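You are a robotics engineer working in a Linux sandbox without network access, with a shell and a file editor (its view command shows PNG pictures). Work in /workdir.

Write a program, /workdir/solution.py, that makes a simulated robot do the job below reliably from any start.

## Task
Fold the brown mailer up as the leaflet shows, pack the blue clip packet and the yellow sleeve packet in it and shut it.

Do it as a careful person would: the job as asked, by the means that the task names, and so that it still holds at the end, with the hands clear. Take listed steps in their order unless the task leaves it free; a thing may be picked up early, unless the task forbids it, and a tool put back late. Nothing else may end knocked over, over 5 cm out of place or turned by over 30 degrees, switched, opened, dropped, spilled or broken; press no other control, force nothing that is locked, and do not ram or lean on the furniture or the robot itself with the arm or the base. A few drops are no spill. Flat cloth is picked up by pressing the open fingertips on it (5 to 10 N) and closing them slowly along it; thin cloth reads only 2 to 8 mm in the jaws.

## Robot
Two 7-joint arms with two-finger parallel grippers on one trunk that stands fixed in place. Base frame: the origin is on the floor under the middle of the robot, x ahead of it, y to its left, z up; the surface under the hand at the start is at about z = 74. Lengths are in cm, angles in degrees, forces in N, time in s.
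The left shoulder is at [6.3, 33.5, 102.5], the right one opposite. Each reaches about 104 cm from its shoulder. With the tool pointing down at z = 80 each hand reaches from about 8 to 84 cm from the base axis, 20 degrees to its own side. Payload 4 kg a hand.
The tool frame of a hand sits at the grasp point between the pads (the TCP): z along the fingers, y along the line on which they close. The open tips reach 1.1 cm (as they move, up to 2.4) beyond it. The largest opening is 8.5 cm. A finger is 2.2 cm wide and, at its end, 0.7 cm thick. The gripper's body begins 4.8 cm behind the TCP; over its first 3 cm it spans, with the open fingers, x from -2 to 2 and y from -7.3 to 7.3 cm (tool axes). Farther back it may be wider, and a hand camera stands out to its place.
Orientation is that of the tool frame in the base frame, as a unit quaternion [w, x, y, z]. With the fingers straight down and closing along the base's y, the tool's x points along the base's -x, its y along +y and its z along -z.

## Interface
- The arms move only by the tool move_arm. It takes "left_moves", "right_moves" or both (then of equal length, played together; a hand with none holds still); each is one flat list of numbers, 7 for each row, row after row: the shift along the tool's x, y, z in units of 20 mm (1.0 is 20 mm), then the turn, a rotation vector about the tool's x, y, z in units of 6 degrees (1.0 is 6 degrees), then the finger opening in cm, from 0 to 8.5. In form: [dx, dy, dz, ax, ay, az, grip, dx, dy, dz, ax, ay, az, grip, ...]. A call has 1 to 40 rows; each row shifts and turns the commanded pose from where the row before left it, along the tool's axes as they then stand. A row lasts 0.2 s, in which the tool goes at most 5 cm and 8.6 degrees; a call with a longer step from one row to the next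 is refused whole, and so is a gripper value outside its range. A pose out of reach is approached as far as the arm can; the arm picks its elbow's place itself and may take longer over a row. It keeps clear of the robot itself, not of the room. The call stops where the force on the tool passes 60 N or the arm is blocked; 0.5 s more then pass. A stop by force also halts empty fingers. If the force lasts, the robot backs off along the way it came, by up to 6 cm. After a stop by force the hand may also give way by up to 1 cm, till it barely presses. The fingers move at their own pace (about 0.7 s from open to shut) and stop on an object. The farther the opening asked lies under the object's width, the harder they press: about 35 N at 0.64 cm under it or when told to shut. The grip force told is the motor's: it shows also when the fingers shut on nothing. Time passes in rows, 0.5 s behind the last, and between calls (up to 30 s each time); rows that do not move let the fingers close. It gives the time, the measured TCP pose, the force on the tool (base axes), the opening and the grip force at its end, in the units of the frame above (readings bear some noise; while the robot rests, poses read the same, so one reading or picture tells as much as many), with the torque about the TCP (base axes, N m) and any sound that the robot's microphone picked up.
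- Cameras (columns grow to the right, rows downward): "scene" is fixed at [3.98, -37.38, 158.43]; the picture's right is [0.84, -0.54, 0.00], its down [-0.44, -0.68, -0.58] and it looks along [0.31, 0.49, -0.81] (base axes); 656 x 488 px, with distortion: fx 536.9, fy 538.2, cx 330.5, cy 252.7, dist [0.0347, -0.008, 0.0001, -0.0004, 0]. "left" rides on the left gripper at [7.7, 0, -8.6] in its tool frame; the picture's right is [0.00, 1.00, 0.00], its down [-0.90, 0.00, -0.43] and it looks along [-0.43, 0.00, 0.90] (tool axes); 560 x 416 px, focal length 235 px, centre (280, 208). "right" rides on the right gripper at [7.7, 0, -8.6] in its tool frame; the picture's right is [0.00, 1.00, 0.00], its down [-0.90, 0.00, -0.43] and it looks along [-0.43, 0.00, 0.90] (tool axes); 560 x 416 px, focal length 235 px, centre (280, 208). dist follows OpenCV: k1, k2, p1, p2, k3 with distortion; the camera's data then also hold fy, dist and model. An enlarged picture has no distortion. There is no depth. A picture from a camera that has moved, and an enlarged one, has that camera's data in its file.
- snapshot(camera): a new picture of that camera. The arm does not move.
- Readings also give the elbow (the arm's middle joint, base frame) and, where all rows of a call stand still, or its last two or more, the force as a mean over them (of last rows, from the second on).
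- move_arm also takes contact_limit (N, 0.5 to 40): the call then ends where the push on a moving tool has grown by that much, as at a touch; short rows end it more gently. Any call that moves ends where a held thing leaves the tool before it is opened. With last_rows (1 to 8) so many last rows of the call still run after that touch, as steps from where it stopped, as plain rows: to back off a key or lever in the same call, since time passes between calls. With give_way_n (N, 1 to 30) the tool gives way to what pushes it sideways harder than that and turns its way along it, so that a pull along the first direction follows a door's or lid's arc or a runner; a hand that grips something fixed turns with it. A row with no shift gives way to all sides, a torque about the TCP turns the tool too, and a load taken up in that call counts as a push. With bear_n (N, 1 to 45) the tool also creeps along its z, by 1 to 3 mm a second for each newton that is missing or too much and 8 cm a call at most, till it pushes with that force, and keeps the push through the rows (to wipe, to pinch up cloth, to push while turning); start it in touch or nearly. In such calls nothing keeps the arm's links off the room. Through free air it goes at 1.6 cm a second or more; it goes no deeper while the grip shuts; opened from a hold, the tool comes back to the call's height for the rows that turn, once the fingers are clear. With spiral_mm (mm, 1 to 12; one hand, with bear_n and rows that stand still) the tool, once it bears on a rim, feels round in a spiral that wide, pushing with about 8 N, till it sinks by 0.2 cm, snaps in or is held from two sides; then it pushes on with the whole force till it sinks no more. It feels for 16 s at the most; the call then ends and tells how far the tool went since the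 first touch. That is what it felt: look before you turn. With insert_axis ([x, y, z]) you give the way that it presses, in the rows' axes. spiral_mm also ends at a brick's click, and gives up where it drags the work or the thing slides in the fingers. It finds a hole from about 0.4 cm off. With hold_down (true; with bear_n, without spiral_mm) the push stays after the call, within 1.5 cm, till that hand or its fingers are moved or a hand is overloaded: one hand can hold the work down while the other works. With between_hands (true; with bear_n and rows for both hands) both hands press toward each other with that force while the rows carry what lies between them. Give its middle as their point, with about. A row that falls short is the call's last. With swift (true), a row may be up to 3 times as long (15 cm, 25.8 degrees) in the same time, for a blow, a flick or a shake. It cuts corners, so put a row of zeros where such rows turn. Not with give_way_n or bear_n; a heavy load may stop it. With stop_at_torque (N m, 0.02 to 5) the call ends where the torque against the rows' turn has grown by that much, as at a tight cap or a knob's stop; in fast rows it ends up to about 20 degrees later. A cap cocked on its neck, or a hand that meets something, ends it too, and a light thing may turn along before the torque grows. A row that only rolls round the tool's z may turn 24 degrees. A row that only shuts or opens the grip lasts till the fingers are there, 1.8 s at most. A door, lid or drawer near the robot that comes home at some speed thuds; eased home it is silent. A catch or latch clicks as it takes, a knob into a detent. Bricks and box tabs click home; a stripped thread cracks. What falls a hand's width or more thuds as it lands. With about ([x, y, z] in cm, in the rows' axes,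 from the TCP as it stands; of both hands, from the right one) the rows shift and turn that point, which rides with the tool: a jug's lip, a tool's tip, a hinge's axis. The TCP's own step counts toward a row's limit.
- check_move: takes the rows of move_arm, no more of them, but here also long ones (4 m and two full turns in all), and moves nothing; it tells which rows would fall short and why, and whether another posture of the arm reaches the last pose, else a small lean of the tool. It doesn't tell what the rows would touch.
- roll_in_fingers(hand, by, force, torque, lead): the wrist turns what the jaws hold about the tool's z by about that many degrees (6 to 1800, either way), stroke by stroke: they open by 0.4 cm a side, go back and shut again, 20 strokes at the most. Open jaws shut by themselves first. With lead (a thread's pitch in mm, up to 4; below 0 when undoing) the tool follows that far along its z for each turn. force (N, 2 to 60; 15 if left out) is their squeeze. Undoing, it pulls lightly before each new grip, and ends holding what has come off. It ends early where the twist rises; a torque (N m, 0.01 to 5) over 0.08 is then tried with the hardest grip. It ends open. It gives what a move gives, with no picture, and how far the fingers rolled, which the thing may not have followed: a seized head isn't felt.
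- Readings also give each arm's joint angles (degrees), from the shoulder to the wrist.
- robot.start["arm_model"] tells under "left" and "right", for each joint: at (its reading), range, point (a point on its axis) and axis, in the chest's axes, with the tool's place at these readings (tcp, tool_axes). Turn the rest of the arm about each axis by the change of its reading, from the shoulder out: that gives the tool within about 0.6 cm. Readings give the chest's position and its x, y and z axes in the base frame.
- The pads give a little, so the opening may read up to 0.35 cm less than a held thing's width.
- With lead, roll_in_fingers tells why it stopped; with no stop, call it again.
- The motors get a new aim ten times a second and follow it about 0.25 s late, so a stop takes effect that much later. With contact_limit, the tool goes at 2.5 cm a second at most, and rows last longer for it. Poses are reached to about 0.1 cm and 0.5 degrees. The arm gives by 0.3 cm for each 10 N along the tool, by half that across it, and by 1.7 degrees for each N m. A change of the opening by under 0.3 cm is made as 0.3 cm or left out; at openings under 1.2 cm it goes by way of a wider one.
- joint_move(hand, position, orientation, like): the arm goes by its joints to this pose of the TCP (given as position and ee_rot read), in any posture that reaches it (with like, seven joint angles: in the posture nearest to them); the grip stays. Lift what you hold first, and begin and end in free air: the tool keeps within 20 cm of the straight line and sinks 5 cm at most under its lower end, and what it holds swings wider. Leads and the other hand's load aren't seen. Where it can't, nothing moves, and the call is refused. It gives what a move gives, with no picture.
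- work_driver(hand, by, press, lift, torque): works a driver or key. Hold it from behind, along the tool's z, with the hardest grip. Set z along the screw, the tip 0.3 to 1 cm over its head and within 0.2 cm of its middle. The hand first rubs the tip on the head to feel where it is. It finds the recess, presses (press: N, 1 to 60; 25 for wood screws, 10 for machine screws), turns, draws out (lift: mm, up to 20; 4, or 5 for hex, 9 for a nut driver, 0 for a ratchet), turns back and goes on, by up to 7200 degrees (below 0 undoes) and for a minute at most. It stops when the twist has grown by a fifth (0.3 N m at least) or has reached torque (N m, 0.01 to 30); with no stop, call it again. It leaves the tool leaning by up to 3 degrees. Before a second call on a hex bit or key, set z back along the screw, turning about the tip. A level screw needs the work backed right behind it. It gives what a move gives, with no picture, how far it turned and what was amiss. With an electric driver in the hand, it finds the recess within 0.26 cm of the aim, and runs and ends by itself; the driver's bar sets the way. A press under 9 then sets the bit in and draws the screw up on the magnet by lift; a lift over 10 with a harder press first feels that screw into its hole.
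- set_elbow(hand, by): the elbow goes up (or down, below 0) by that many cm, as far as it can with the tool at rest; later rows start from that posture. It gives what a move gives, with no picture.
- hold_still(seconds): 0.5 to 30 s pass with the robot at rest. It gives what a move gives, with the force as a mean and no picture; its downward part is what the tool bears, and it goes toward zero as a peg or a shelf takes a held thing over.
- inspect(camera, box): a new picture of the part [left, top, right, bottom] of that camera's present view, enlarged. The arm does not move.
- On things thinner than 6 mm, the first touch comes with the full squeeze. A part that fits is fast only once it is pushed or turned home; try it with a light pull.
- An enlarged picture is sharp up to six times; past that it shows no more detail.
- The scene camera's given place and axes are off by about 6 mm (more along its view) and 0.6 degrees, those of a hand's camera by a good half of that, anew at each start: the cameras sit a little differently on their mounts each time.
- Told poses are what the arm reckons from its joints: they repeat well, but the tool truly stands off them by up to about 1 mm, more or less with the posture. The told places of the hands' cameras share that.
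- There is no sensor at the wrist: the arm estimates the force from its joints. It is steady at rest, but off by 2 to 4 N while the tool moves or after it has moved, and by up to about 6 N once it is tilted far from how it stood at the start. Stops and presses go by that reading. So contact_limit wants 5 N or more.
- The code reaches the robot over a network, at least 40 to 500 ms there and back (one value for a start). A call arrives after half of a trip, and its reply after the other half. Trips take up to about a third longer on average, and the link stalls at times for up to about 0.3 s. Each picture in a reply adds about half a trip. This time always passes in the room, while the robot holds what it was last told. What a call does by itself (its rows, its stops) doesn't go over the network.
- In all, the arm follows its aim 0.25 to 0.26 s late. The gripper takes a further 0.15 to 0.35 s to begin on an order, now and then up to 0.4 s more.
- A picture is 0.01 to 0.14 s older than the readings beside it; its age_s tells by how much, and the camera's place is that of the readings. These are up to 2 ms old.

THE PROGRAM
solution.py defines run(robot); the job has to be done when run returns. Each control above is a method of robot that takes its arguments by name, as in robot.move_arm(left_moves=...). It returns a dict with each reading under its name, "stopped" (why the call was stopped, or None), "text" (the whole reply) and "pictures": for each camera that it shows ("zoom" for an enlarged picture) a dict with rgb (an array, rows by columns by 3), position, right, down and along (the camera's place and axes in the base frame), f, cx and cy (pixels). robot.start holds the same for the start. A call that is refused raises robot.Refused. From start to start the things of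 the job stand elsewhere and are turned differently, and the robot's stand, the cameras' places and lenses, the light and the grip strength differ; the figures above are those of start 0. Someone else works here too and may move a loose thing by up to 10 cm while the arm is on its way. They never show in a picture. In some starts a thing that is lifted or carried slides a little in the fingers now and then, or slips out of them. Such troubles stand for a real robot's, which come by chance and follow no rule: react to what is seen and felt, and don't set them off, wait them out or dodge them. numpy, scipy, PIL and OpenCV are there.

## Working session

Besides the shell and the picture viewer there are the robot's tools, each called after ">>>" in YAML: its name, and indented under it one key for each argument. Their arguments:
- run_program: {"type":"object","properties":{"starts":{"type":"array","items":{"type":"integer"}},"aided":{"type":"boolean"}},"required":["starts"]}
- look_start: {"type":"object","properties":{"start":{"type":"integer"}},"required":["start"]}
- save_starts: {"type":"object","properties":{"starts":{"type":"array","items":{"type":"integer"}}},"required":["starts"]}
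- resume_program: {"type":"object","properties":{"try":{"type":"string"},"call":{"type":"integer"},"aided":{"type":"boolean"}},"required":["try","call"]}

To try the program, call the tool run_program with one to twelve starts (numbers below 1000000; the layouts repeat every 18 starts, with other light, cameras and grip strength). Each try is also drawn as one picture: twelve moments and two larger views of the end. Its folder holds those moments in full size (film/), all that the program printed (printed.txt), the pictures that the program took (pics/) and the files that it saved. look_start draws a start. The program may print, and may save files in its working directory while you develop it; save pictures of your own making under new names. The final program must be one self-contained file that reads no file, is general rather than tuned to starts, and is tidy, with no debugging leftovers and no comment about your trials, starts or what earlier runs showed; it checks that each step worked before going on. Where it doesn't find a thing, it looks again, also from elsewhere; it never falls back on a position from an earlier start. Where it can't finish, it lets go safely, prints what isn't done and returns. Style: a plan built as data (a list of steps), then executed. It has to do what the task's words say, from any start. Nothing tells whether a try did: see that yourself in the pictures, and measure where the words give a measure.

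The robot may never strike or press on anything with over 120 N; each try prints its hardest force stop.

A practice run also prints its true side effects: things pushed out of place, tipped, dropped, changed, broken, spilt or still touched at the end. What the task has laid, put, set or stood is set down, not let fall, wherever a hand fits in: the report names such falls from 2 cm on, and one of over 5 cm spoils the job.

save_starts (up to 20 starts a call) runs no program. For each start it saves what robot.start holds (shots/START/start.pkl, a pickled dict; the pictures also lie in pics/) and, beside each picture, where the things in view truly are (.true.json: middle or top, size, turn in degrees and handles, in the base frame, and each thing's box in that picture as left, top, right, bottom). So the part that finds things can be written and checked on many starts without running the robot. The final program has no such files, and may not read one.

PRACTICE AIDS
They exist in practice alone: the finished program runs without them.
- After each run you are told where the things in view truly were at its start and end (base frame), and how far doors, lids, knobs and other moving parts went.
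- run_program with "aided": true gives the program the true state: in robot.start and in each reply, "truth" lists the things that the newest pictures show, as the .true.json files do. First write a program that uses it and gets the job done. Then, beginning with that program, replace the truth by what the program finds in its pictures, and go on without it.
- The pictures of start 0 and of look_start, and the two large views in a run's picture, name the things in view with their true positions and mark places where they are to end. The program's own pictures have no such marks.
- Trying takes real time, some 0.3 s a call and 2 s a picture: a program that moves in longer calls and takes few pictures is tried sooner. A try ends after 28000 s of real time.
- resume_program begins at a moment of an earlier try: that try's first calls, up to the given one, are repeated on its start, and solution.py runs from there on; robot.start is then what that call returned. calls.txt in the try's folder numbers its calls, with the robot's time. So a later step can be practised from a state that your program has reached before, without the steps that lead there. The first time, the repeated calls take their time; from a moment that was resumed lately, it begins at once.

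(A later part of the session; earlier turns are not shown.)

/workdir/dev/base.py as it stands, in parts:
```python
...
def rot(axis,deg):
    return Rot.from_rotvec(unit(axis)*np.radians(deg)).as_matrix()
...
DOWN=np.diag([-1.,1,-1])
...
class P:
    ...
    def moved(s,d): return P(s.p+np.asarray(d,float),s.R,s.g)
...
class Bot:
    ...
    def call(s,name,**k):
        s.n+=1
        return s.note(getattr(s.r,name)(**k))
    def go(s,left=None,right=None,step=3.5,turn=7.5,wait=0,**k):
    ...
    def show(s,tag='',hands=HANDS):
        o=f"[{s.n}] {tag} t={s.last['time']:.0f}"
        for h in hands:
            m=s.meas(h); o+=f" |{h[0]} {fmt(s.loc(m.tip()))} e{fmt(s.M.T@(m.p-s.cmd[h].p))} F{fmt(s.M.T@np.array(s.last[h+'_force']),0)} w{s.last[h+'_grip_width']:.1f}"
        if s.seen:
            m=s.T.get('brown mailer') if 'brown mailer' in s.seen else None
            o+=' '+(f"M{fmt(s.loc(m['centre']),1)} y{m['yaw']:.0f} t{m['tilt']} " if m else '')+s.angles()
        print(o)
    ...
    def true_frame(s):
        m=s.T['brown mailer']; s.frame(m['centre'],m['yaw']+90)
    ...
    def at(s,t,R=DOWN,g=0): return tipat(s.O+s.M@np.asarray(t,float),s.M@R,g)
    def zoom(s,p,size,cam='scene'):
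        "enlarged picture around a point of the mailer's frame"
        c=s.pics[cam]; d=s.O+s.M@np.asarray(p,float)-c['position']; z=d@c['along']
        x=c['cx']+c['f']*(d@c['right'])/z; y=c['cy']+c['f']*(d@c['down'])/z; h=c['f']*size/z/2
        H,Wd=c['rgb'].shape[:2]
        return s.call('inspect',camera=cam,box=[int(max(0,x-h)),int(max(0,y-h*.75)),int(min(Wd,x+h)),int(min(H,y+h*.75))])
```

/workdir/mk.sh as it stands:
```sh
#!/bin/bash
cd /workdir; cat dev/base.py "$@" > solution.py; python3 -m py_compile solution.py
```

>>> run_program:
  starts: [11]
  aided: true

```text
start 11: the program ran to its end; ended at 26 s after 16 calls; force stops 0; side effects: mailer is still touched; picture: runs/007_start11/film.png
truly, at the start (base frame, cm): brown mailer middle [47.0, 21.4, 74.1], turned -93.0 degrees; blue clip packet middle [58.3, -5.3, 76.2], turned -61.0 degrees; brown mailer inside top [47.4, 21.3, 74.3], turned -93.0 degrees; yellow sleeve packet middle [50.5, -9.6, 76.2], turned -61.0 degrees; brown mailer left wall top middle [47.9, 36.4, 74.1], turned to -0.0 degrees (shut 90.0, open 0.0); brown mailer left inner wall middle [48.1, 39.6, 74.1], turned to -0.0 degrees (shut 90.0, open 0.0); brown mailer left outer wall middle [47.7, 33.1, 74.1], turned to -0.0 degrees (shut 90.0, open 0.0); brown mailer left back ear middle [55.6, 31.6, 74.1], turned to 0.0 degrees (shut 90.0, open 0.0); brown mailer left front ear middle [39.7, 32.5, 74.1], turned to -0.0 degrees (shut 90.0, open 0.0); brown mailer left lid wing middle [63.6, 30.2, 74.1], turned to 0.0 degrees (shut 90.0, open 0.0); brown mailer back wall middle [55.1, 20.9, 74.1], turned to -0.0 degrees (shut 90.0, open 0.0); spares work board middle [53.5, -7.9, 74.7], turned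 -61.0 degrees; brown mailer front wall middle [38.9, 21.8, 74.1], turned to 0.0 degrees (shut 90.0, open 0.0); brown mailer lid middle [63.0, 20.4, 74.1], turned to -0.0 degrees (shut 90.0, open 0.0); brown mailer right inner wall middle [45.9, 3.1, 74.1], turned to -0.0 degrees (shut 90.0, open 0.0); brown mailer tuck flap middle [70.6, 20.0, 74.1], turned to -0.0 degrees (shut 90.0, open 0.0)
truly, at the end (base frame, cm): brown mailer middle [47.2, 21.3, 74.1], turned -93.0 degrees; blue clip packet middle [58.3, -5.3, 76.2], turned -61.0 degrees; brown mailer inside top [47.6, 21.3, 74.3], turned -93.0 degrees; yellow sleeve packet middle [50.5, -9.6, 76.2], turned -61.0 degrees; brown mailer left outer wall middle [47.8, 33.1, 74.1], turned to 0.1 degrees (shut 90.0, open 0.0); brown mailer front wall middle [39.1, 21.7, 74.2], turned to 0.7 degrees (shut 90.0, open 0.0); brown mailer right front ear middle [38.7, 11.0, 74.2], turned to 0.0 degrees (shut 90.0, open 0.0); brown mailer left front ear middle [39.8, 32.4, 74.2], turned to 0.0 degrees (shut 90.0, open 0.0); brown mailer left back ear middle [55.7, 31.7, 74.2], turned to 0.0 degrees (shut 90.0, open 0.0); brown mailer left wall top middle [47.9, 36.4, 74.2], turned to -0.0 degrees (shut 90.0, open 0.0); brown mailer back wall middle [55.3, 20.9, 74.1], turned to 0.0 degrees (shut 90.0, open 0.0); brown mailer left inner wall middle [48.1, 39.6, 74.2], turned to -0.0 degrees (shut 90.0, open 0.0); brown mailer right outer wall middle [46.6, 9.5, 74.2], turned to 0.1 degrees (shut 90.0, open 0.0); brown mailer right wall top middle [46.5, 6.3, 74.2], turned to -0.0 degrees (shut 90.0, open 0.0); brown mailer left lid wing middle [63.7, 30.4, 74.2], turned to 0.0 degrees (shut 90.0, open 0.0); brown mailer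 lid middle [63.2, 20.6, 74.2], turned to -0.0 degrees (shut 90.0, open 0.0)
truly, parts that move: brown mailer left wall top turns from 90 (shut) to 0 (open) degrees: -0 at the start, -0 to -0 on the way, -0 at the end; brown mailer left inner wall turns from 90 (shut) to 0 (open) degrees: -0 at the start, -0 to -0 on the way, -0 at the end; brown mailer left outer wall turns from 90 (shut) to 0 (open) degrees: -0 at the start, -0 to 0.1 on the way, 0.1 at the end; brown mailer left back ear turns from 90 (shut) to 0 (open) degrees: 0 at the start, 0 to 0 on the way, 0 at the end; brown mailer left front ear turns from 90 (shut) to 0 (open) degrees: -0 at the start, -0 to -0 on the way, 0 at the end; brown mailer left lid wing turns from 90 (shut) to 0 (open) degrees: 0 at the start, 0 to 0 on the way, 0 at the end; brown mailer back wall turns from 90 (shut) to 0 (open) degrees: -0 at the start, -0 to -0 on the way, 0 at the end; brown mailer front wall turns from 90 (shut) to 0 (open) degrees: 0 at the start, 0 to 5.5 on the way, 0.7 at the end
[2] hold t=5 |l (-0.00,3.95,0.35) e(0.00,0.00,0.00) F(-9,0,35) w0.0 |r (-13.03,-4.57,0.99) e(-0.04,-0.07,-0.01) F(0,-0,0) w0.0 M(0.0,0.0,0.1) y-93 t0 
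[4] push t=9 |r (-12.09,-4.55,-0.02) e(-0.19,-0.05,-0.02) F(-5,0,2) w0.0 M(0.0,-0.1,0.1) y-93 t0 
[5] push t=10 |r (-12.07,-4.56,-0.01) e(-0.55,-0.06,-0.01) F(-9,-1,3) w0.0 M(0.1,-0.1,0.1) y-93 t0 
[6] arc1 t=11 |r (-12.04,-4.57,0.01) e(-0.51,-0.07,-0.09) F(-9,-1,2) w0.0 M(0.1,-0.1,0.1) y-93 t0 
[7] arc2 t=13 |r (-12.02,-4.58,0.01) e(-0.49,-0.07,-0.20) F(-8,-1,0) w0.0 M(0.1,-0.1,0.1) y-93 t0 
[8] arc3 t=14 |r (-11.97,-4.59,0.06) e(-0.44,-0.08,-0.25) F(-8,-1,-1) w0.0 M(0.1,-0.1,0.1) y-93 t0 FW=0
[9] arc5 t=15 |r (-11.94,-4.62,0.20) e(-0.44,-0.11,-0.32) F(-7,-1,-1) w0.0 M(0.2,-0.1,0.1) y-93 t0 FW=2
[11] arc10 t=18 |r (-11.86,-4.59,0.67) e(-0.41,-0.08,-0.36) F(-5,0,-1) w0.0 M(0.2,-0.1,0.1) y-93 t0 FW=6
[12] arc20 t=20 |r (-11.17,-4.53,1.97) e(0.02,-0.03,-0.05) F(-1,-1,-2) w0.0 M(0.2,-0.1,0.1) y-93 t0 FW=1
[13] arc30 t=23 |r (-10.77,-4.58,2.86) e(0.03,-0.08,-0.09) F(-1,-0,-1) w0.0 M(0.2,-0.1,0.1) y-93 t0 FW=1
[15] arc45 t=26 |r (-9.97,-4.56,4.01) e(-0.00,-0.06,-0.16) F(-2,-1,-0) w0.0 M(0.2,-0.1,0.1) y-93 t0 FW=1
[15]  t=26 |l (0.13,3.95,0.36) e(0.13,-0.00,0.01) F(-7,-0,36) w0.0 |r (-9.97,-4.56,4.01) e(-0.00,-0.06,-0.16) F(-2,-1,-0) w0.0 M(0.2,-0.1,0.1) y-93 t0 FW=1
```

```bash
cd /workdir; cat > dev/e2.py <<'E'
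def run(robot):
    b=Bot(robot); b.true_frame()
    RL=rot(X,-35)@DOWN
    RR=rot(X,0)@DOWN
    b.go(left=[b.at([0,4,8],RL),b.at([0,4,0.8],RL)],right=[b.at([-13,-4.5,10],RR),b.at([-13,-4.5,1.0],RR)])
    b.go(left=b.cmd['left'],wait=3,bear_n=40,hold_down=True,insert_axis=list(b.cmd['left'].R.T@-Z)); b.show('hold')
    b.go(right=b.at([-12.6,-4.5,0.0],RR),wait=2)
    r=5.9-1.2
    def arc(a): return b.at([-5.16-5.9*np.cos(np.radians(a))+1.2-1.1,-4.5,0.0+5.9*np.sin(np.radians(a))],RR)
    for a in (0,5,10,15,20,25,30,40,50):
        b.go(right=arc(a),step=0.25,wait=2); b.show(f'arc{a}',['right'])
        if a in (10,30): b.call('snapshot',camera='right')
    b.show()
    b.go(right=b.cmd['right'].moved([-5,0,0]),wait=2); b.show('off')
    b.call('hold_still',seconds=5); b.show('later')
E
./mk.sh dev/e2.py
```

```text
(no output)
```

>>> run_program:
  starts: [11]
  aided: true

```text
start 11: the program ran to its end; ended at 31 s after 16 calls; force stops 0; side effects: mailer is still touched; picture: runs/008_start11/film.png
truly, at the start (base frame, cm): brown mailer middle [47.0, 21.4, 74.1], turned -93.0 degrees; blue clip packet middle [58.3, -5.3, 76.2], turned -61.0 degrees; brown mailer inside top [47.4, 21.3, 74.3], turned -93.0 degrees; yellow sleeve packet middle [50.5, -9.6, 76.2], turned -61.0 degrees; brown mailer left wall top middle [47.9, 36.4, 74.1], turned to -0.0 degrees (shut 90.0, open 0.0); brown mailer left inner wall middle [48.1, 39.6, 74.1], turned to -0.0 degrees (shut 90.0, open 0.0); brown mailer left outer wall middle [47.7, 33.1, 74.1], turned to -0.0 degrees (shut 90.0, open 0.0); brown mailer left back ear middle [55.6, 31.6, 74.1], turned to 0.0 degrees (shut 90.0, open 0.0); brown mailer left front ear middle [39.7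, 32.5, 74.1], turned to -0.0 degrees (shut 90.0, open 0.0); brown mailer left lid wing middle [63.6, 30.2, 74.1], turned to 0.0 degrees (shut 90.0, open 0.0); brown mailer back wall middle [55.1, 20.9, 74.1], turned to -0.0 degrees (shut 90.0, open 0.0); spares work board middle [53.5, -7.9, 74.7], turned -61.0 degrees; brown mailer front wall middle [38.9, 21.8, 74.1], turned to 0.0 degrees (shut 90.0, open 0.0); brown mailer lid middle [63.0, 20.4, 74.1], turned to -0.0 degrees (shut 90.0, open 0.0); brown mailer right inner wall middle [45.9, 3.1, 74.1], turned to -0.0 degrees (shut 90.0, open 0.0); brown mailer tuck flap middle [70.6, 20.0, 74.1], turned to -0.0 degrees (shut 90.0, open 0.0)
truly, at the end (base frame, cm): brown mailer middle [47.5, 21.4, 74.1], turned -92.0 degrees; blue clip packet middle [58.3, -5.3, 76.2], turned -61.0 degrees; brown mailer inside top [47.9, 21.3, 74.3], turned -92.0 degrees; yellow sleeve packet middle [50.5, -9.6, 76.2], turned -61.0 degrees; brown mailer left outer wall middle [47.8, 33.1, 74.2], turned to 0.7 degrees (shut 90.0, open 0.0); brown mailer left front ear middle [39.8, 32.3, 74.2], turned to 0.1 degrees (shut 90.0, open 0.0); brown mailer front wall middle [39.4, 21.6, 74.2], turned to 0.0 degrees (shut 90.0, open 0.0); brown mailer left back ear middle [55.7, 31.8, 74.2], turned to 0.1 degrees (shut 90.0, open 0.0); brown mailer left wall top middle [47.9, 36.4, 74.2], turned to -0.0 degrees (shut 90.0, open 0.0); brown mailer back wall middle [55.6, 21.1, 74.2], turned to 0.2 degrees (shut 90.0, open 0.0); brown mailer right front ear middle [39.2, 10.9, 74.2], turned to 0.0 degrees (shut 90.0, open 0.0); brown mailer left inner wall middle [48.0, 39.6, 74.3], turned to -0.0 degrees (shut 90.0, open 0.0); brown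 mailer left lid wing middle [63.8, 30.7, 74.2], turned to -0.0 degrees (shut 90.0, open 0.0); brown mailer lid middle [63.5, 20.8, 74.2], turned to -0.2 degrees (shut 90.0, open 0.0); brown mailer right outer wall middle [47.1, 9.6, 74.2], turned to 0.5 degrees (shut 90.0, open 0.0); brown mailer right back ear middle [55.1, 10.4, 74.2], turned to 0.3 degrees (shut 90.0, open 0.0)
truly, parts that move: brown mailer left wall top turns from 90 (shut) to 0 (open) degrees: -0 at the start, -0 to -0 on the way, -0 at the end; brown mailer left inner wall turns from 90 (shut) to 0 (open) degrees: -0 at the start, -0 to -0 on the way, -0 at the end; brown mailer left outer wall turns from 90 (shut) to 0 (open) degrees: -0 at the start, -0 to 0.8 on the way, 0.7 at the end; brown mailer left back ear turns from 90 (shut) to 0 (open) degrees: 0 at the start, 0 to 0.1 on the way, 0.1 at the end; brown mailer left front ear turns from 90 (shut) to 0 (open) degrees: -0 at the start, -0 to 0.1 on the way, 0.1 at the end; brown mailer left lid wing turns from 90 (shut) to 0 (open) degrees: 0 at the start, 0 to 0 on the way, -0 at the end; brown mailer back wall turns from 90 (shut) to 0 (open) degrees: -0 at the start, -0 to 0.3 on the way, 0.2 at the end; brown mailer front wall turns from 90 (shut) to 0 (open) degrees: 0 at the start, 0 to 11.4 on the way, 0 at the end
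[2] hold t=5 |l (-0.03,3.92,0.35) e(0.00,0.00,0.00) F(-10,0,39) w0.0 |r (-13.04,-4.61,0.98) e(-0.05,-0.11,-0.02) F(0,-0,0) w0.0 M(0.0,0.0,0.1) y-93 t0 
[4] arc0 t=9 |r (-11.85,-4.63,-0.00) e(-0.85,-0.11,-0.00) F(-12,-2,4) w0.0 M(0.2,0.0,0.1) y-93 t0 FW=0 LOW=1
[5] arc5 t=11 |r (-11.69,-4.67,0.24) e(-0.72,-0.16,-0.28) F(-9,0,-2) w0.0 M(0.4,0.0,0.1) y-92 t0 FW=2 LOW=1 ROW=0
[6] arc10 t=12 |r (-11.57,-4.71,0.76) e(-0.67,-0.19,-0.27) F(-9,-2,-2) w0.0 M(0.4,0.0,0.1) y-92 t0 FW=7 LOW=1 ROW=0
[8] arc15 t=14 |r (-11.45,-4.74,1.16) e(-0.66,-0.22,-0.37) F(-9,-2,-3) w0.0 M(0.4,0.0,0.1) y-92 t0 FW=11 LOW=1 ROW=0
[9] arc20 t=16 |r (-10.63,-4.57,1.95) e(-0.03,-0.07,-0.07) F(-1,0,-1) w0.0 M(0.4,0.0,0.1) y-92 t0 LOW=1 ROW=0
[10] arc25 t=18 |r (-10.44,-4.57,2.49) e(-0.04,-0.07,-0.01) F(-0,0,0) w0.0 M(0.4,0.0,0.1) y-92 t0 LOW=1 ROW=0
[11] arc30 t=19 |r (-10.18,-4.58,2.95) e(-0.01,-0.08,-0.00) F(-1,0,-1) w0.0 M(0.4,0.0,0.1) y-92 t0 LOW=1 ROW=0
[13] arc40 t=22 |r (-9.59,-4.55,3.72) e(-0.01,-0.05,-0.07) F(-1,1,0) w0.0 M(0.4,0.0,0.1) y-92 t0 LOW=1 ROW=0
[14] arc50 t=24 |r (-8.86,-4.60,4.52) e(-0.01,-0.10,-0.00) F(-1,0,1) w0.0 M(0.5,0.0,0.1) y-92 t0 LOW=1 ROW=0
[14]  t=24 |l (0.25,3.94,0.36) e(0.27,0.02,0.01) F(-4,1,38) w0.0 |r (-8.86,-4.60,4.52) e(-0.01,-0.10,-0.00) F(-1,0,1) w0.0 M(0.5,0.0,0.1) y-92 t0 LOW=1 ROW=0
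[15] off t=25 |l (0.25,3.94,0.36) e(0.27,0.02,0.01) F(-4,1,38) w0.0 |r (-13.87,-4.86,4.53) e(-0.03,-0.10,0.01) F(2,0,1) w0.0 M(0.5,0.0,0.1) y-92 t0 LOW=1 ROW=0
[16] later t=31 |l (0.27,3.93,0.36) e(0.28,0.01,0.01) F(-4,1,38) w0.0 |r (-13.86,-4.86,4.52) e(-0.02,-0.10,-0.00) F(2,-0,1) w0.0 M(0.5,0.0,0.1) y-92 t0 LOW=1 ROW=0
```

```bash
cd /workdir; cat >> dev/base.py <<'E'
    def put(s,q,t,R,g):
        "pose that has the point q (tool axes, z from the tips' end) at t (mailer's frame)"
        return s.at(np.asarray(t,float)-R@np.asarray(q,float),R,g)
    def hold(s,h,n): return s.go(**{h:s.cmd[h]},wait=2,bear_n=n,hold_down=True,insert_axis=list(s.cmd[h].R.T@-Z))
def cs(a): return np.cos(np.radians(a))
def sn(a): return np.sin(np.radians(a))
E
cat > dev/e2.py <<'E'
def run(robot):
    b=Bot(robot); b.true_frame()
    RL=rot(X,-40)@rot(Z,-60)@DOWN
    w=5
    qA=[-1.1,w/2+.35,0]; qB=[-1.1,-w/2-.35,0]
    def R(yaw,roll,lean=0): return rot(Y,-lean)@rot(Z,yaw)@rot(X,roll)@DOWN
    b.go(left=[b.at([2,5,8],RL),b.at([2,5,0.8],RL)],right=[b.put(qA,[-12,-2,10],R(-10,0),w),b.put(qA,[-11.6,-2,1],R(-10,0),w)])
    b.hold('left',30); b.show('hold')
    b.go(right=[b.put(qA,[-11.5,-2,0],R(-10,0),w),b.put(qA,[-10.2,-2,0],R(-10,0),w)],step=0.5,wait=2); b.show('push',['right'])
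    b.go(right=b.put(qA,[-10.1,-2,1.0],R(-10,10),w),step=0.3,wait=2); b.show('lift',['right'])
    b.go(right=b.put(qA,[-10.1,-2,1.0],R(0,10),w),turn=4,wait=2); b.show('yaw',['right'])
    b.go(right=b.put(qB,[-10.1,-7.6,0.1],R(10,10),w),turn=4,wait=2); b.show('yaw',['right'])
    b.call('snapshot',camera='right')
    b.go(right=b.put(qB,[-9.8,-7.6,0.9],R(10,10,20),w),turn=4,wait=2); b.show('lean',['right'])
    for a in (25,35,45):
        b.go(right=b.put(qB,[-5.16-4.7*cs(a),-7.0,4.7*sn(a)],R(10,10,35),w),step=0.4,turn=4,wait=2); b.show(f'arc{a}',['right'])
    b.call('snapshot',camera='right'); b.call('snapshot',camera='scene')
E
./mk.sh dev/e2.py
```

```text
(no output)
```

>>> run_program:
  starts: [11]
  aided: true

```text
start 11: the program ran to its end; ended at 21 s after 13 calls; force stops 0; side effects: mailer is still touched; picture: runs/009_start11/film.png
truly, at the start (base frame, cm): brown mailer middle [47.0, 21.4, 74.1], turned -93.0 degrees; blue clip packet middle [58.3, -5.3, 76.2], turned -61.0 degrees; brown mailer inside top [47.4, 21.3, 74.3], turned -93.0 degrees; yellow sleeve packet middle [50.5, -9.6, 76.2], turned -61.0 degrees; brown mailer left wall top middle [47.9, 36.4, 74.1], turned to -0.0 degrees (shut 90.0, open 0.0); brown mailer left inner wall middle [48.1, 39.6, 74.1], turned to -0.0 degrees (shut 90.0, open 0.0); brown mailer left outer wall middle [47.7, 33.1, 74.1], turned to -0.0 degrees (shut 90.0, open 0.0); brown mailer left back ear middle [55.6, 31.6, 74.1], turned to 0.0 degrees (shut 90.0, open 0.0); brown mailer left front ear middle [39.7, 32.5, 74.1], turned to -0.0 degrees (shut 90.0, open 0.0); brown mailer left lid wing middle [63.6, 30.2, 74.1], turned to 0.0 degrees (shut 90.0, open 0.0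); brown mailer back wall middle [55.1, 20.9, 74.1], turned to -0.0 degrees (shut 90.0, open 0.0); spares work board middle [53.5, -7.9, 74.7], turned -61.0 degrees; brown mailer front wall middle [38.9, 21.8, 74.1], turned to 0.0 degrees (shut 90.0, open 0.0); brown mailer lid middle [63.0, 20.4, 74.1], turned to -0.0 degrees (shut 90.0, open 0.0); brown mailer right inner wall middle [45.9, 3.1, 74.1], turned to -0.0 degrees (shut 90.0, open 0.0); brown mailer tuck flap middle [70.6, 20.0, 74.1], turned to -0.0 degrees (shut 90.0, open 0.0)
truly, at the end (base frame, cm): brown mailer middle [47.5, 21.3, 74.1], turned -91.0 degrees; blue clip packet middle [58.3, -5.3, 76.2], turned -61.0 degrees; brown mailer inside top [47.9, 21.3, 74.3], turned -91.0 degrees; yellow sleeve packet middle [50.5, -9.6, 76.2], turned -61.0 degrees; brown mailer left outer wall middle [47.7, 33.1, 74.1], turned to 0.0 degrees (shut 90.0, open 0.0); brown mailer front wall middle [39.5, 21.4, 74.2], turned to 0.3 degrees (shut 90.0, open 0.0); brown mailer left back ear middle [55.7, 31.9, 74.2], turned to 0.1 degrees (shut 90.0, open 0.0); brown mailer right front ear middle [39.4, 10.7, 74.2], turned to 0.0 degrees (shut 90.0, open 0.0); brown mailer left wall top middle [47.8, 36.4, 74.2], turned to -0.0 degrees (shut 90.0, open 0.0); brown mailer back wall middle [55.6, 21.1, 74.2], turned to 0.1 degrees (shut 90.0, open 0.0); brown mailer left front ear middle [39.8, 32.2, 74.2], turned to 0.0 degrees (shut 90.0, open 0.0); brown mailer left inner wall middle [47.9, 39.6, 74.2], turned to -0.0 degrees (shut 90.0, open 0.0); brown mailer right outer wall middle [47.3, 9.5, 74.2], turned to 0.4 degrees (shut 90.0, open 0.0); brown mailer left lid wing middle [63.8, 30.8, 74.2], turned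 to 0.0 degrees (shut 90.0, open 0.0); brown mailer lid middle [63.6, 21.0, 74.2], turned to -0.0 degrees (shut 90.0, open 0.0); brown mailer right wall top middle [47.2, 6.2, 74.2], turned to -0.0 degrees (shut 90.0, open 0.0)
truly, parts that move: brown mailer left wall top turns from 90 (shut) to 0 (open) degrees: -0 at the start, -0 to -0 on the way, -0 at the end; brown mailer left inner wall turns from 90 (shut) to 0 (open) degrees: -0 at the start, -0 to -0 on the way, -0 at the end; brown mailer left outer wall turns from 90 (shut) to 0 (open) degrees: -0 at the start, -0 to 0.1 on the way, 0 at the end; brown mailer left back ear turns from 90 (shut) to 0 (open) degrees: 0 at the start, 0 to 0.1 on the way, 0.1 at the end; brown mailer left front ear turns from 90 (shut) to 0 (open) degrees: -0 at the start, -0 to -0 on the way, 0 at the end; brown mailer left lid wing turns from 90 (shut) to 0 (open) degrees: 0 at the start, 0 to 0 on the way, 0 at the end; brown mailer back wall turns from 90 (shut) to 0 (open) degrees: -0 at the start, -0 to 0.1 on the way, 0.1 at the end; brown mailer front wall turns from 90 (shut) to 0 (open) degrees: 0 at the start, 0 to 5.9 on the way, 0.3 at the end
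[2] hold t=5 |l (2.00,4.92,0.84) e(0.00,0.00,0.00) F(-6,-0,28) w0.0 |r (-13.26,-4.72,0.91) e(-0.08,-0.10,-0.09) F(0,-0,-0) w5.0 M(0.0,0.0,0.1) y-93 t0 
[3] push t=7 |r (-12.45,-4.64,0.01) e(-0.66,-0.02,0.01) F(-8,-1,3) w5.0 M(0.1,0.0,0.1) y-93 t0 
[4] lift t=9 |r (-11.57,-4.67,0.51) e(0.09,-0.09,0.01) F(1,1,1) w5.0 M(0.2,-0.1,0.1) y-93 t0 
[5] yaw t=10 |r (-11.64,-4.94,0.48) e(-0.43,-0.12,-0.02) F(-7,1,1) w5.0 M(0.3,-0.1,0.1) y-92 t0 ROW=0
[6] yaw t=12 |r (-12.11,-5.18,0.50) e(-0.43,-0.15,-0.09) F(-5,0,2) w5.0 M(0.3,-0.1,0.1) y-92 t0 ROW=0
[8] lean t=15 |r (-11.92,-5.16,0.68) e(-0.46,-0.13,-0.14) F(-5,-1,1) w5.0 M(0.4,-0.1,0.1) y-92 t0 FW=6 ROW=0
[9] arc25 t=16 |r (-10.98,-4.53,1.47) e(0.01,-0.10,-0.01) F(-0,-2,1) w5.0 M(0.5,-0.1,0.1) y-91 t0 
[10] arc35 t=18 |r (-10.67,-4.51,2.18) e(-0.09,-0.08,-0.01) F(1,-2,1) w5.0 M(0.5,-0.1,0.1) y-91 t0 
[11] arc45 t=20 |r (-10.06,-4.54,2.79) e(-0.00,-0.11,-0.03) F(0,-2,0) w5.0 M(0.5,-0.1,0.1) y-91 t0
```

```bash
cd /workdir; cat > dev/e2.py <<'E'
def run(robot):
    b=Bot(robot); b.true_frame()
    RH=rot(X,30)@DOWN
    q=[0,-.7,0]
    def R(lean): return rot(X,-lean)@DOWN
    b.go(right=[b.at([0,-3,8],RH),b.at([0,-3,1],RH)],left=[b.put(q,[-2.6,22,8],R(0),0),b.put(q,[-2.6,22,1],R(0),0)])
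    b.hold('right',30); b.show('hold')
    def arc(a,lean=0,r=11.5): return b.put(q,[-2.6,8.83+r*cs(a)+(12.3-r)*(cs(a)-1)*1,12.3*sn(a)],R(lean),0)
    b.go(left=[b.put(q,[-2.6,21.6,0],R(0),0),arc(0)],step=0.5,wait=2); b.show('push',['left'])
    for a in (3,6,9,12,16,20,25,30,35,40):
        b.go(left=arc(a),step=0.3,wait=2); b.show(f'arc{a}',['left'])
        if a in (12,30): b.zoom([0,18,2],25)
    b.go(left=b.cmd['left'].moved([0,5,0]),wait=2); b.show('off',['left'])
    b.call('hold_still',seconds=5); b.show('later',['left'])
E
./mk.sh dev/e2.py
```

```text
(no output)
```

>>> run_program:
  starts: [10]
  aided: true

```text
start 10: the program ran to its end; ended at 34 s after 17 calls; force stops 0; side effects: mailer is still touched; picture: runs/010_start10/film.png
truly, at the start (base frame, cm): brown mailer middle [39.0, 18.6, 74.1], turned -91.0 degrees; blue clip packet middle [45.9, -17.6, 76.2], turned -109.0 degrees; brown mailer inside top [39.4, 18.6, 74.3], turned -91.0 degrees; yellow sleeve packet middle [37.4, -14.7, 76.2], turned -109.0 degrees; brown mailer left lid wing middle [55.2, 28.3, 74.1], turned to 0.0 degrees (shut 90.0, open 0.0); brown mailer left back ear middle [47.1, 29.3, 74.1], turned to 0.0 degrees (shut 90.0, open 0.0); spares work board middle [40.7, -15.8, 74.7], turned -109.0 degrees; brown mailer left wall top middle [39.2, 33.7, 74.1], turned to -0.0 degrees (shut 90.0, open 0.0); brown mailer left inner wall middle [39.3, 36.9, 74.1], turned to -0.0 degrees (shut 90.0, open 0.0); brown mailer left outer wall middle [39.2, 30.4, 74.1], turned to -0.0 degrees (shut 90.0, open 0.0); brown mailer lid middle [55.1, 18.4, 74.1], turned to -0.0 degrees (shut 90.0, open 0.0); brown mailer back wall middle [47.2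, 18.5, 74.1], turned to -0.0 degrees (shut 90.0, open 0.0); brown mailer tuck flap middle [62.7, 18.3, 74.1], turned to -0.0 degrees (shut 90.0, open 0.0); brown mailer left front ear middle [31.2, 29.5, 74.1], turned to -0.0 degrees (shut 90.0, open 0.0); brown mailer right inner wall middle [38.8, 0.4, 74.1], turned to -0.0 degrees (shut 90.0, open 0.0); brown mailer right wall top middle [38.8, 3.6, 74.1], turned to -0.0 degrees (shut 90.0, open 0.0)
truly, at the end (base frame, cm): brown mailer middle [39.1, 18.7, 74.1], turned -91.0 degrees; brown mailer inside top [39.5, 18.7, 74.3], turned -91.0 degrees; yellow sleeve packet middle [37.4, -14.7, 76.2], turned -109.0 degrees; brown mailer right outer wall middle [39.0, 6.9, 74.2], turned to 0.1 degrees (shut 90.0, open 0.0); brown mailer front wall middle [31.0, 18.8, 74.2], turned to 0.0 degrees (shut 90.0, open 0.0); brown mailer back wall middle [47.2, 18.6, 74.1], turned to 0.0 degrees (shut 90.0, open 0.0); brown mailer right front ear middle [31.0, 8.1, 74.2], turned to 0.0 degrees (shut 90.0, open 0.0); brown mailer right back ear middle [46.9, 7.9, 74.2], turned to 0.0 degrees (shut 90.0, open 0.0); brown mailer right wall top middle [38.9, 3.7, 74.2], turned to -0.0 degrees (shut 90.0, open 0.0); brown mailer left inner wall middle [39.3, 37.0, 74.4], turned to 1.2 degrees (shut 90.0, open 0.0); brown mailer left wall top middle [39.3, 33.8, 74.2], turned to 2.1 degrees (shut 90.0, open 0.0); brown mailer right inner wall middle [38.9, 0.5, 74.2], turned to -0.0 degrees (shut 90.0, open 0.0); brown mailer left outer wall middle [39.3, 30.5, 74.2], turned to 0.2 degrees (shut 90.0, open 0.0); brown mailer lid middle [55.2, 18.5, 74.2], turned to -0.0 degrees (shut 90.0, open 0.0); brown mailer left front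 ear middle [31.3, 29.6, 74.2], turned to 0.0 degrees (shut 90.0, open 0.0); brown mailer left back ear middle [47.2, 29.4, 74.2], turned to 0.0 degrees (shut 90.0, open 0.0)
truly, parts that move: brown mailer left lid wing turns from 90 (shut) to 0 (open) degrees: 0 at the start, 0 to 0 on the way, 0 at the end; brown mailer left back ear turns from 90 (shut) to 0 (open) degrees: 0 at the start, 0 to 0 on the way, 0 at the end; brown mailer left wall top turns from 90 (shut) to 0 (open) degrees: -0 at the start, -0 to 16.8 on the way, 2.1 at the end; brown mailer left inner wall turns from 90 (shut) to 0 (open) degrees: -0 at the start, -0 to 15.2 on the way, 1.2 at the end; brown mailer left outer wall turns from 90 (shut) to 0 (open) degrees: -0 at the start, -0 to 9.4 on the way, 0.2 at the end; brown mailer lid turns from 90 (shut) to 0 (open) degrees: -0 at the start, -0 to -0 on the way, -0 at the end; brown mailer back wall turns from 90 (shut) to 0 (open) degrees: -0 at the start, -0 to -0 on the way, 0 at the end; brown mailer tuck flap turns from 90 (shut) to 0 (open) degrees: -0 at the start, -0 to -0 on the way, -0 at the end
[2] hold t=5 |l (-2.66,22.65,1.03) e(-0.06,-0.05,0.03) F(-0,0,1) w0.0 |r (0.04,-2.94,0.37) e(0.00,0.00,0.00) F(-3,-6,22) w0.0 M(0.1,0.1,0.1) y-91 t0 
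[3] push t=7 |l (-2.68,21.63,0.09) e(-0.08,0.56,0.09) F(-1,11,2) w0.0 M(0.1,0.1,0.1) y-91 t0 
[4] arc3 t=9 |l (-2.67,21.63,0.70) e(-0.07,0.57,0.05) F(-1,9,1) w0.0 M(0.1,0.1,0.1) y-91 t0 LIW=3 LWT=3
[5] arc6 t=11 |l (-2.70,21.47,1.33) e(-0.09,0.47,0.04) F(-1,9,2) w0.0 M(0.1,0.1,0.1) y-91 t0 LIW=6 LWT=6
[6] arc9 t=12 |l (-2.68,21.32,2.01) e(-0.07,0.41,0.08) F(-1,7,3) w0.0 M(0.1,0.1,0.1) y-91 t0 LIW=10 LWT=9
[7] arc12 t=14 |l (-2.66,21.10,2.62) e(-0.06,0.32,0.06) F(-1,5,3) w0.0 M(0.1,0.1,0.1) y-91 t0 LIW=13 LWT=12
[9] arc16 t=16 |l (-2.66,20.68,3.42) e(-0.05,0.11,0.03) F(-1,3,2) w0.0 M(0.1,0.1,0.1) y-91 t0 LIW=15 LOW=1 LWT=16
[10] arc20 t=18 |l (-2.64,20.41,4.22) e(-0.04,0.11,0.01) F(-0,2,2) w0.0 M(0.1,0.1,0.1) y-91 t0 LIW=15 LOW=5 LWT=16
[11] arc25 t=20 |l (-2.65,19.95,5.23) e(-0.05,0.06,0.03) F(1,2,1) w0.0 M(0.1,0.1,0.1) y-91 t0 LIW=15 LOW=9 LWT=17
[12] arc30 t=22 |l (-2.62,19.36,6.19) e(-0.02,-0.02,0.04) F(1,-2,1) w0.0 M(0.1,0.1,0.1) y-91 t0 LIW=1 LWT=2
[14] arc35 t=24 |l (-2.67,18.80,7.11) e(-0.07,-0.01,0.05) F(1,-2,2) w0.0 M(0.1,0.1,0.1) y-91 t0 LIW=1 LWT=2
[15] arc40 t=26 |l (-2.67,18.14,7.96) e(-0.07,-0.02,0.05) F(0,-2,2) w0.0 M(0.1,0.1,0.1) y-91 t0 LIW=1 LWT=2
[16] off t=28 |l (-2.76,23.14,7.91) e(-0.08,-0.02,0.00) F(0,-3,2) w0.0 M(0.1,0.1,0.1) y-91 t0 LIW=1 LWT=2
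[17] later t=34 |l (-2.73,23.19,7.94) e(-0.04,0.03,0.03) F(-0,-3,1) w0.0 M(0.1,0.1,0.1) y-91 t0 LIW=1 LWT=2
```

```bash
cd /workdir; cat > dev/e2.py <<'E'
def run(robot):
    b=Bot(robot); b.true_frame()
    RL=rot(X,-40)@DOWN
    w=8.0; q=[0,w/2,0]
    def R(lean): return rot(Y,-lean)@rot(Z,90)@DOWN
    b.go(left=[b.at([0,4,8],RL),b.at([0,4,0.8],RL)],right=[b.put(q,[-12,-3,10],R(4),w),b.put(q,[-11.6,-3,1],R(4),w)])
    b.hold('left',30); b.show('hold')
    def arc(a,lean=4,r=5.0): return b.put(q,[-5.16-5.9*cs(a)+(5.9-r),-3,.05+5.9*sn(a)],R(lean),w)
    b.go(right=[b.put(q,[-11.5,-3,0.05],R(4),w),arc(0)],step=0.5,wait=2); b.show('push',['right'])
    for a in (5,10,15,20,25,30,40,50):
        b.go(right=arc(a),step=0.3,wait=2); b.show(f'arc{a}',['right'])
        if a in (10,30): b.call('snapshot',camera='right')
    b.go(right=b.cmd['right'].moved([-4,0,0]),wait=2); b.show('off',['right'])
    b.call('hold_still',seconds=5); b.show('later',['right'])
E
./mk.sh dev/e2.py
```

```text
(no output)
```

>>> run_program:
  starts: [10]
  aided: true

```text
start 10: the program ran to its end; ended at 29 s after 15 calls; force stops 0; side effects: mailer is still touched; picture: runs/011_start10/film.png
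truly, at the start (base frame, cm): brown mailer middle [39.0, 18.6, 74.1], turned -91.0 degrees; blue clip packet middle [45.9, -17.6, 76.2], turned -109.0 degrees; brown mailer inside top [39.4, 18.6, 74.3], turned -91.0 degrees; yellow sleeve packet middle [37.4, -14.7, 76.2], turned -109.0 degrees; brown mailer left lid wing middle [55.2, 28.3, 74.1], turned to 0.0 degrees (shut 90.0, open 0.0); brown mailer left back ear middle [47.1, 29.3, 74.1], turned to 0.0 degrees (shut 90.0, open 0.0); spares work board middle [40.7, -15.8, 74.7], turned -109.0 degrees; brown mailer left wall top middle [39.2, 33.7, 74.1], turned to -0.0 degrees (shut 90.0, open 0.0); brown mailer left inner wall middle [39.3, 36.9, 74.1], turned to -0.0 degrees (shut 90.0, open 0.0); brown mailer left outer wall middle [39.2, 30.4, 74.1], turned to -0.0 degrees (shut 90.0, open 0.0); brown mailer lid middle [55.1, 18.4, 74.1], turned to -0.0 degrees (shut 90.0, open 0.0); brown mailer back wall middle [47.2, 18.5, 74.1], turned to -0.0 degrees (shut 90.0, open 0.0); brown mailer tuck flap middle [62.7, 18.3, 74.1], turned to -0.0 degrees (shut 90.0, open 0.0); brown mailer left front ear middle [31.2, 29.5, 74.1], turned to -0.0 degrees (shut 90.0, open 0.0); brown mailer right inner wall middle [38.8, 0.4, 74.1], turned to -0.0 degrees (shut 90.0, open 0.0); brown mailer right wall top middle [38.8, 3.6, 74.1], turned to -0.0 degrees (shut 90.0, open 0.0)
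truly, at the end (base frame, cm): brown mailer middle [39.3, 18.6, 74.1], turned -90.0 degrees; blue clip packet middle [45.9, -17.6, 76.2], turned -109.0 degrees; brown mailer inside top [39.7, 18.6, 74.3], turned -90.0 degrees; brown mailer front wall middle [31.2, 18.6, 74.1], turned to 0.0 degrees (shut 90.0, open 0.0); brown mailer left outer wall middle [39.2, 30.4, 74.2], turned to 0.1 degrees (shut 90.0, open 0.0); brown mailer left front ear middle [31.3, 29.4, 74.2], turned to 0.0 degrees (shut 90.0, open 0.0); brown mailer left back ear middle [47.2, 29.4, 74.2], turned to 0.0 degrees (shut 90.0, open 0.0); brown mailer right front ear middle [31.3, 7.9, 74.2], turned to 0.0 degrees (shut 90.0, open 0.0); brown mailer left wall top middle [39.2, 33.7, 74.2], turned to -0.0 degrees (shut 90.0, open 0.0); brown mailer back wall middle [47.4, 18.6, 74.1], turned to 0.0 degrees (shut 90.0, open 0.0); brown mailer left inner wall middle [39.2, 36.9, 74.2], turned to -0.0 degrees (shut 90.0, open 0.0); brown mailer right outer wall middle [39.3, 6.8, 74.2], turned to 0.4 degrees (shut 90.0, open 0.0); brown mailer right wall top middle [39.3, 3.5, 74.2], turned to -0.0 degrees (shut 90.0, open 0.0); brown mailer left lid wing middle [55.3, 28.5, 74.2], turned to 0.0 degrees (shut 90.0, open 0.0); brown mailer lid middle [55.3, 18.6, 74.2], turned to -0.0 degrees (shut 90.0, open 0.0); brown mailer right back ear middle [47.2, 7.9, 74.2], turned to 0.0 degrees (shut 90.0, open 0.0)
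truly, parts that move: brown mailer left lid wing turns from 90 (shut) to 0 (open) degrees: 0 at the start, 0 to 0 on the way, 0 at the end; brown mailer left back ear turns from 90 (shut) to 0 (open) degrees: 0 at the start, 0 to 0 on the way, 0 at the end; brown mailer left wall top turns from 90 (shut) to 0 (open) degrees: -0 at the start, -0 to -0 on the way, -0 at the end; brown mailer left inner wall turns from 90 (shut) to 0 (open) degrees: -0 at the start, -0 to -0 on the way, -0 at the end; brown mailer left outer wall turns from 90 (shut) to 0 (open) degrees: -0 at the start, -0 to 0.1 on the way, 0.1 at the end; brown mailer lid turns from 90 (shut) to 0 (open) degrees: -0 at the start, -0 to -0 on the way, -0 at the end; brown mailer back wall turns from 90 (shut) to 0 (open) degrees: -0 at the start, -0 to -0 on the way, 0 at the end; brown mailer tuck flap turns from 90 (shut) to 0 (open) degrees: -0 at the start, -0 to -0 on the way, -0 at the end
[2] hold t=5 |l (-0.04,3.92,0.50) e(0.00,0.00,0.00) F(-2,1,27) w0.0 |r (-7.59,-2.97,1.23) e(0.01,0.03,-0.02) F(-1,-0,-0) w7.9 M(0.0,0.0,0.1) y-91 t0 
[3] push t=7 |r (-6.79,-3.01,0.30) e(-0.61,-0.01,-0.04) F(-8,-2,2) w8.0 M(0.1,0.0,0.1) y-90 t0 
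[4] arc5 t=9 |r (-6.69,-3.04,0.67) e(-0.54,-0.04,-0.18) F(-8,-3,-1) w8.0 M(0.2,0.0,0.1) y-90 t0 FW=4
[5] arc10 t=10 |r (-6.63,-3.05,1.12) e(-0.55,-0.05,-0.24) F(-8,-2,-2) w8.0 M(0.2,0.0,0.1) y-90 t0 FW=8
[7] arc15 t=12 |r (-5.97,-2.96,1.82) e(-0.01,0.04,-0.01) F(-1,-0,0) w7.9 M(0.3,0.0,0.1) y-90 t0 
[8] arc20 t=14 |r (-5.82,-2.94,2.38) e(-0.02,0.06,0.06) F(-0,-0,-0) w7.9 M(0.3,0.0,0.1) y-90 t0 
[9] arc25 t=16 |r (-5.64,-2.99,2.85) e(-0.03,0.01,0.06) F(-0,-0,-0) w7.9 M(0.3,0.0,0.1) y-90 t0 
[10] arc30 t=17 |r (-5.42,-3.01,3.30) e(-0.05,-0.01,0.05) F(-0,-0,-1) w7.9 M(0.3,0.0,0.1) y-90 t0 
[12] arc40 t=20 |r (-4.82,-3.01,4.11) e(-0.04,-0.01,0.02) F(-1,1,-1) w7.9 M(0.3,0.0,0.1) y-90 t0 
[13] arc50 t=21 |r (-4.12,-2.99,4.85) e(-0.07,0.01,0.03) F(-2,0,-0) w7.9 M(0.3,0.0,0.1) y-90 t0 
[14] off t=23 |r (-8.05,-3.05,4.87) e(0.00,0.02,0.05) F(-0,1,0) w7.9 M(0.3,0.0,0.1) y-90 t0 
[15] later t=29 |r (-8.05,-3.05,4.85) e(0.00,0.02,0.03) F(-0,1,0) w7.9 M(0.3,0.0,0.1) y-90 t0
```

```bash
cd /workdir; cat > dev/e2.py <<'E'
def run(robot):
    b=Bot(robot); b.true_frame()
    RL=rot(X,-25)@rot(Y,20)@rot(Z,-90)@DOWN
    w=0; q=[-1.1,0,0]
    def R(lean): return rot(Y,-lean)@DOWN
    v=-2.5
    b.go(left=[b.at([3.5,v,8],RL),b.at([3.5,v,1.0],RL)],right=[b.put(q,[-12,v,10],R(0),w),b.put(q,[-11.6,v,1],R(0),w)])
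    b.hold('left',42); b.show('hold')
    def arc(a,lean=0,r=4.2): return b.put(q,[-5.16-5.9*cs(a)+(5.9-r),v,.0+5.9*sn(a)],R(lean),w)
    b.go(right=[b.put(q,[-11.5,v,0.0],R(0),w),arc(0)],step=0.5,wait=2); b.show('push',['right'])
    for a in (5,10,15,20,25,30,35):
        b.go(right=arc(a),step=0.3,wait=2); b.show(f'arc{a}',['right'])
        if a in (10,30): b.call('snapshot',camera='right')
    b.go(right=b.cmd['right'].moved([-4,0,0]),wait=2); b.show('off')
    b.call('hold_still',seconds=5); b.show('later',['right'])
E
./mk.sh dev/e2.py
```

```text
(no output)
```

>>> run_program:
  starts: [10]
  aided: true

```text
start 10: the program ran to its end; ended at 27 s after 14 calls; force stops 0; side effects: none; picture: runs/012_start10/film.png
truly, at the start (base frame, cm): brown mailer middle [39.0, 18.6, 74.1], turned -91.0 degrees; blue clip packet middle [45.9, -17.6, 76.2], turned -109.0 degrees; brown mailer inside top [39.4, 18.6, 74.3], turned -91.0 degrees; yellow sleeve packet middle [37.4, -14.7, 76.2], turned -109.0 degrees; brown mailer left lid wing middle [55.2, 28.3, 74.1], turned to 0.0 degrees (shut 90.0, open 0.0); brown mailer left back ear middle [47.1, 29.3, 74.1], turned to 0.0 degrees (shut 90.0, open 0.0); spares work board middle [40.7, -15.8, 74.7], turned -109.0 degrees; brown mailer left wall top middle [39.2, 33.7, 74.1], turned to -0.0 degrees (shut 90.0, open 0.0); brown mailer left inner wall middle [39.3, 36.9, 74.1], turned to -0.0 degrees (shut 90.0, open 0.0); brown mailer left outer wall middle [39.2, 30.4, 74.1], turned to -0.0 degrees (shut 90.0, open 0.0); brown mailer lid middle [55.1, 18.4, 74.1], turned to -0.0 degrees (shut 90.0, open 0.0); brown mailer back wall middle [47.2, 18.5, 74.1], turned to -0.0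 degrees (shut 90.0, open 0.0); brown mailer tuck flap middle [62.7, 18.3, 74.1], turned to -0.0 degrees (shut 90.0, open 0.0); brown mailer left front ear middle [31.2, 29.5, 74.1], turned to -0.0 degrees (shut 90.0, open 0.0); brown mailer right inner wall middle [38.8, 0.4, 74.1], turned to -0.0 degrees (shut 90.0, open 0.0); brown mailer right wall top middle [38.8, 3.6, 74.1], turned to -0.0 degrees (shut 90.0, open 0.0)
truly, at the end (base frame, cm): brown mailer middle [39.0, 18.6, 74.1], turned -91.0 degrees; blue clip packet middle [45.9, -17.6, 76.2], turned -109.0 degrees; brown mailer inside top [39.4, 18.6, 74.3], turned -91.0 degrees; yellow sleeve packet middle [37.4, -14.7, 76.2], turned -109.0 degrees; brown mailer back wall middle [47.2, 18.5, 74.1], turned to -0.0 degrees (shut 90.0, open 0.0); brown mailer left back ear middle [47.1, 29.3, 74.1], turned to 0.0 degrees (shut 90.0, open 0.0); brown mailer lid middle [55.1, 18.4, 74.1], turned to -0.0 degrees (shut 90.0, open 0.0); brown mailer left outer wall middle [39.2, 30.4, 74.1], turned to -0.0 degrees (shut 90.0, open 0.0); brown mailer right front ear middle [30.9, 8.0, 74.1], turned to -0.0 degrees (shut 90.0, open 0.0); brown mailer left lid wing middle [55.2, 28.3, 74.1], turned to 0.0 degrees (shut 90.0, open 0.0); brown mailer right back ear middle [46.8, 7.8, 74.1], turned to 0.0 degrees (shut 90.0, open 0.0); brown mailer front wall middle [31.0, 18.7, 74.1], turned to 0.0 degrees (shut 90.0, open 0.0); brown mailer left wall top middle [39.2, 33.7, 74.1], turned to -0.0 degrees (shut 90.0, open 0.0); brown mailer right outer wall middle [38.9, 6.8, 74.1], turned to -0.0 degrees (shut 90.0, open 0.0); brown mailer right lid wing middle [55.0, 8.6, 74.1], turned to 0.0 degrees (shut 90.0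, open 0.0); brown mailer left front ear middle [31.2, 29.5, 74.1], turned to -0.0 degrees (shut 90.0, open 0.0)
truly, parts that move: brown mailer left lid wing turns from 90 (shut) to 0 (open) degrees: 0 at the start, 0 to 0 on the way, 0 at the end; brown mailer left back ear turns from 90 (shut) to 0 (open) degrees: 0 at the start, 0 to 0 on the way, 0 at the end; brown mailer left wall top turns from 90 (shut) to 0 (open) degrees: -0 at the start, -0 to -0 on the way, -0 at the end; brown mailer left inner wall turns from 90 (shut) to 0 (open) degrees: -0 at the start, -0 to -0 on the way, -0 at the end; brown mailer left outer wall turns from 90 (shut) to 0 (open) degrees: -0 at the start, -0 to -0 on the way, -0 at the end; brown mailer lid turns from 90 (shut) to 0 (open) degrees: -0 at the start, -0 to -0 on the way, -0 at the end; brown mailer back wall turns from 90 (shut) to 0 (open) degrees: -0 at the start, -0 to -0 on the way, -0 at the end; brown mailer tuck flap turns from 90 (shut) to 0 (open) degrees: -0 at the start, -0 to -0 on the way, -0 at the end
[2] hold t=5 |l (5.27,1.49,10.42) e(0.00,0.00,0.00) F(2,-2,1) w0.0 |r (-9.41,-7.43,11.97) e(3.28,-4.93,11.00) F(-0,-1,1) w1.1 M(0.0,0.0,0.1) y-91 t0 
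[3] push t=8 |r (-7.19,-7.43,11.05) e(3.26,-4.93,11.05) F(-1,-0,0) w0.0 M(0.0,0.0,0.1) y-91 t0 
[4] arc5 t=9 |r (-7.13,-7.38,11.61) e(3.30,-4.88,11.09) F(-0,-0,-0) w0.0 M(0.0,0.0,0.1) y-91 t0 
[5] arc10 t=11 |r (-7.06,-7.47,12.07) e(3.30,-4.96,11.04) F(-1,0,-0) w0.0 M(0.0,0.0,0.1) y-91 t0 
[7] arc15 t=13 |r (-6.97,-7.41,12.58) e(3.28,-4.90,11.05) F(-1,0,-0) w0.0 M(0.0,0.0,0.1) y-91 t0 
[8] arc20 t=14 |r (-6.82,-7.40,13.11) e(3.27,-4.90,11.09) F(-0,0,-0) w0.0 M(0.0,0.0,0.1) y-91 t0 
[9] arc25 t=16 |r (-6.60,-7.39,13.56) e(3.30,-4.89,11.06) F(-1,0,-0) w0.0 M(0.0,0.0,0.1) y-91 t0 
[10] arc30 t=17 |r (-6.33,-7.43,14.04) e(3.33,-4.92,11.09) F(-1,0,0) w0.0 M(0.0,0.0,0.1) y-91 t0 
[12] arc35 t=19 |r (-6.10,-7.39,14.53) e(3.28,-4.89,11.14) F(-1,1,-0) w0.0 M(0.0,0.0,0.1) y-91 t0 
[13] off t=21 |l (5.27,1.49,10.44) e(0.00,0.00,0.02) F(2,-2,2) w0.0 |r (-10.08,-7.49,14.50) e(3.30,-4.92,11.11) F(-0,0,-0) w0.0 M(0.0,0.0,0.1) y-91 t0 
[14] later t=27 |r (-10.07,-7.50,14.49) e(3.31,-4.93,11.10) F(-0,0,-0) w0.0 M(0.0,0.0,0.1) y-91 t0
```

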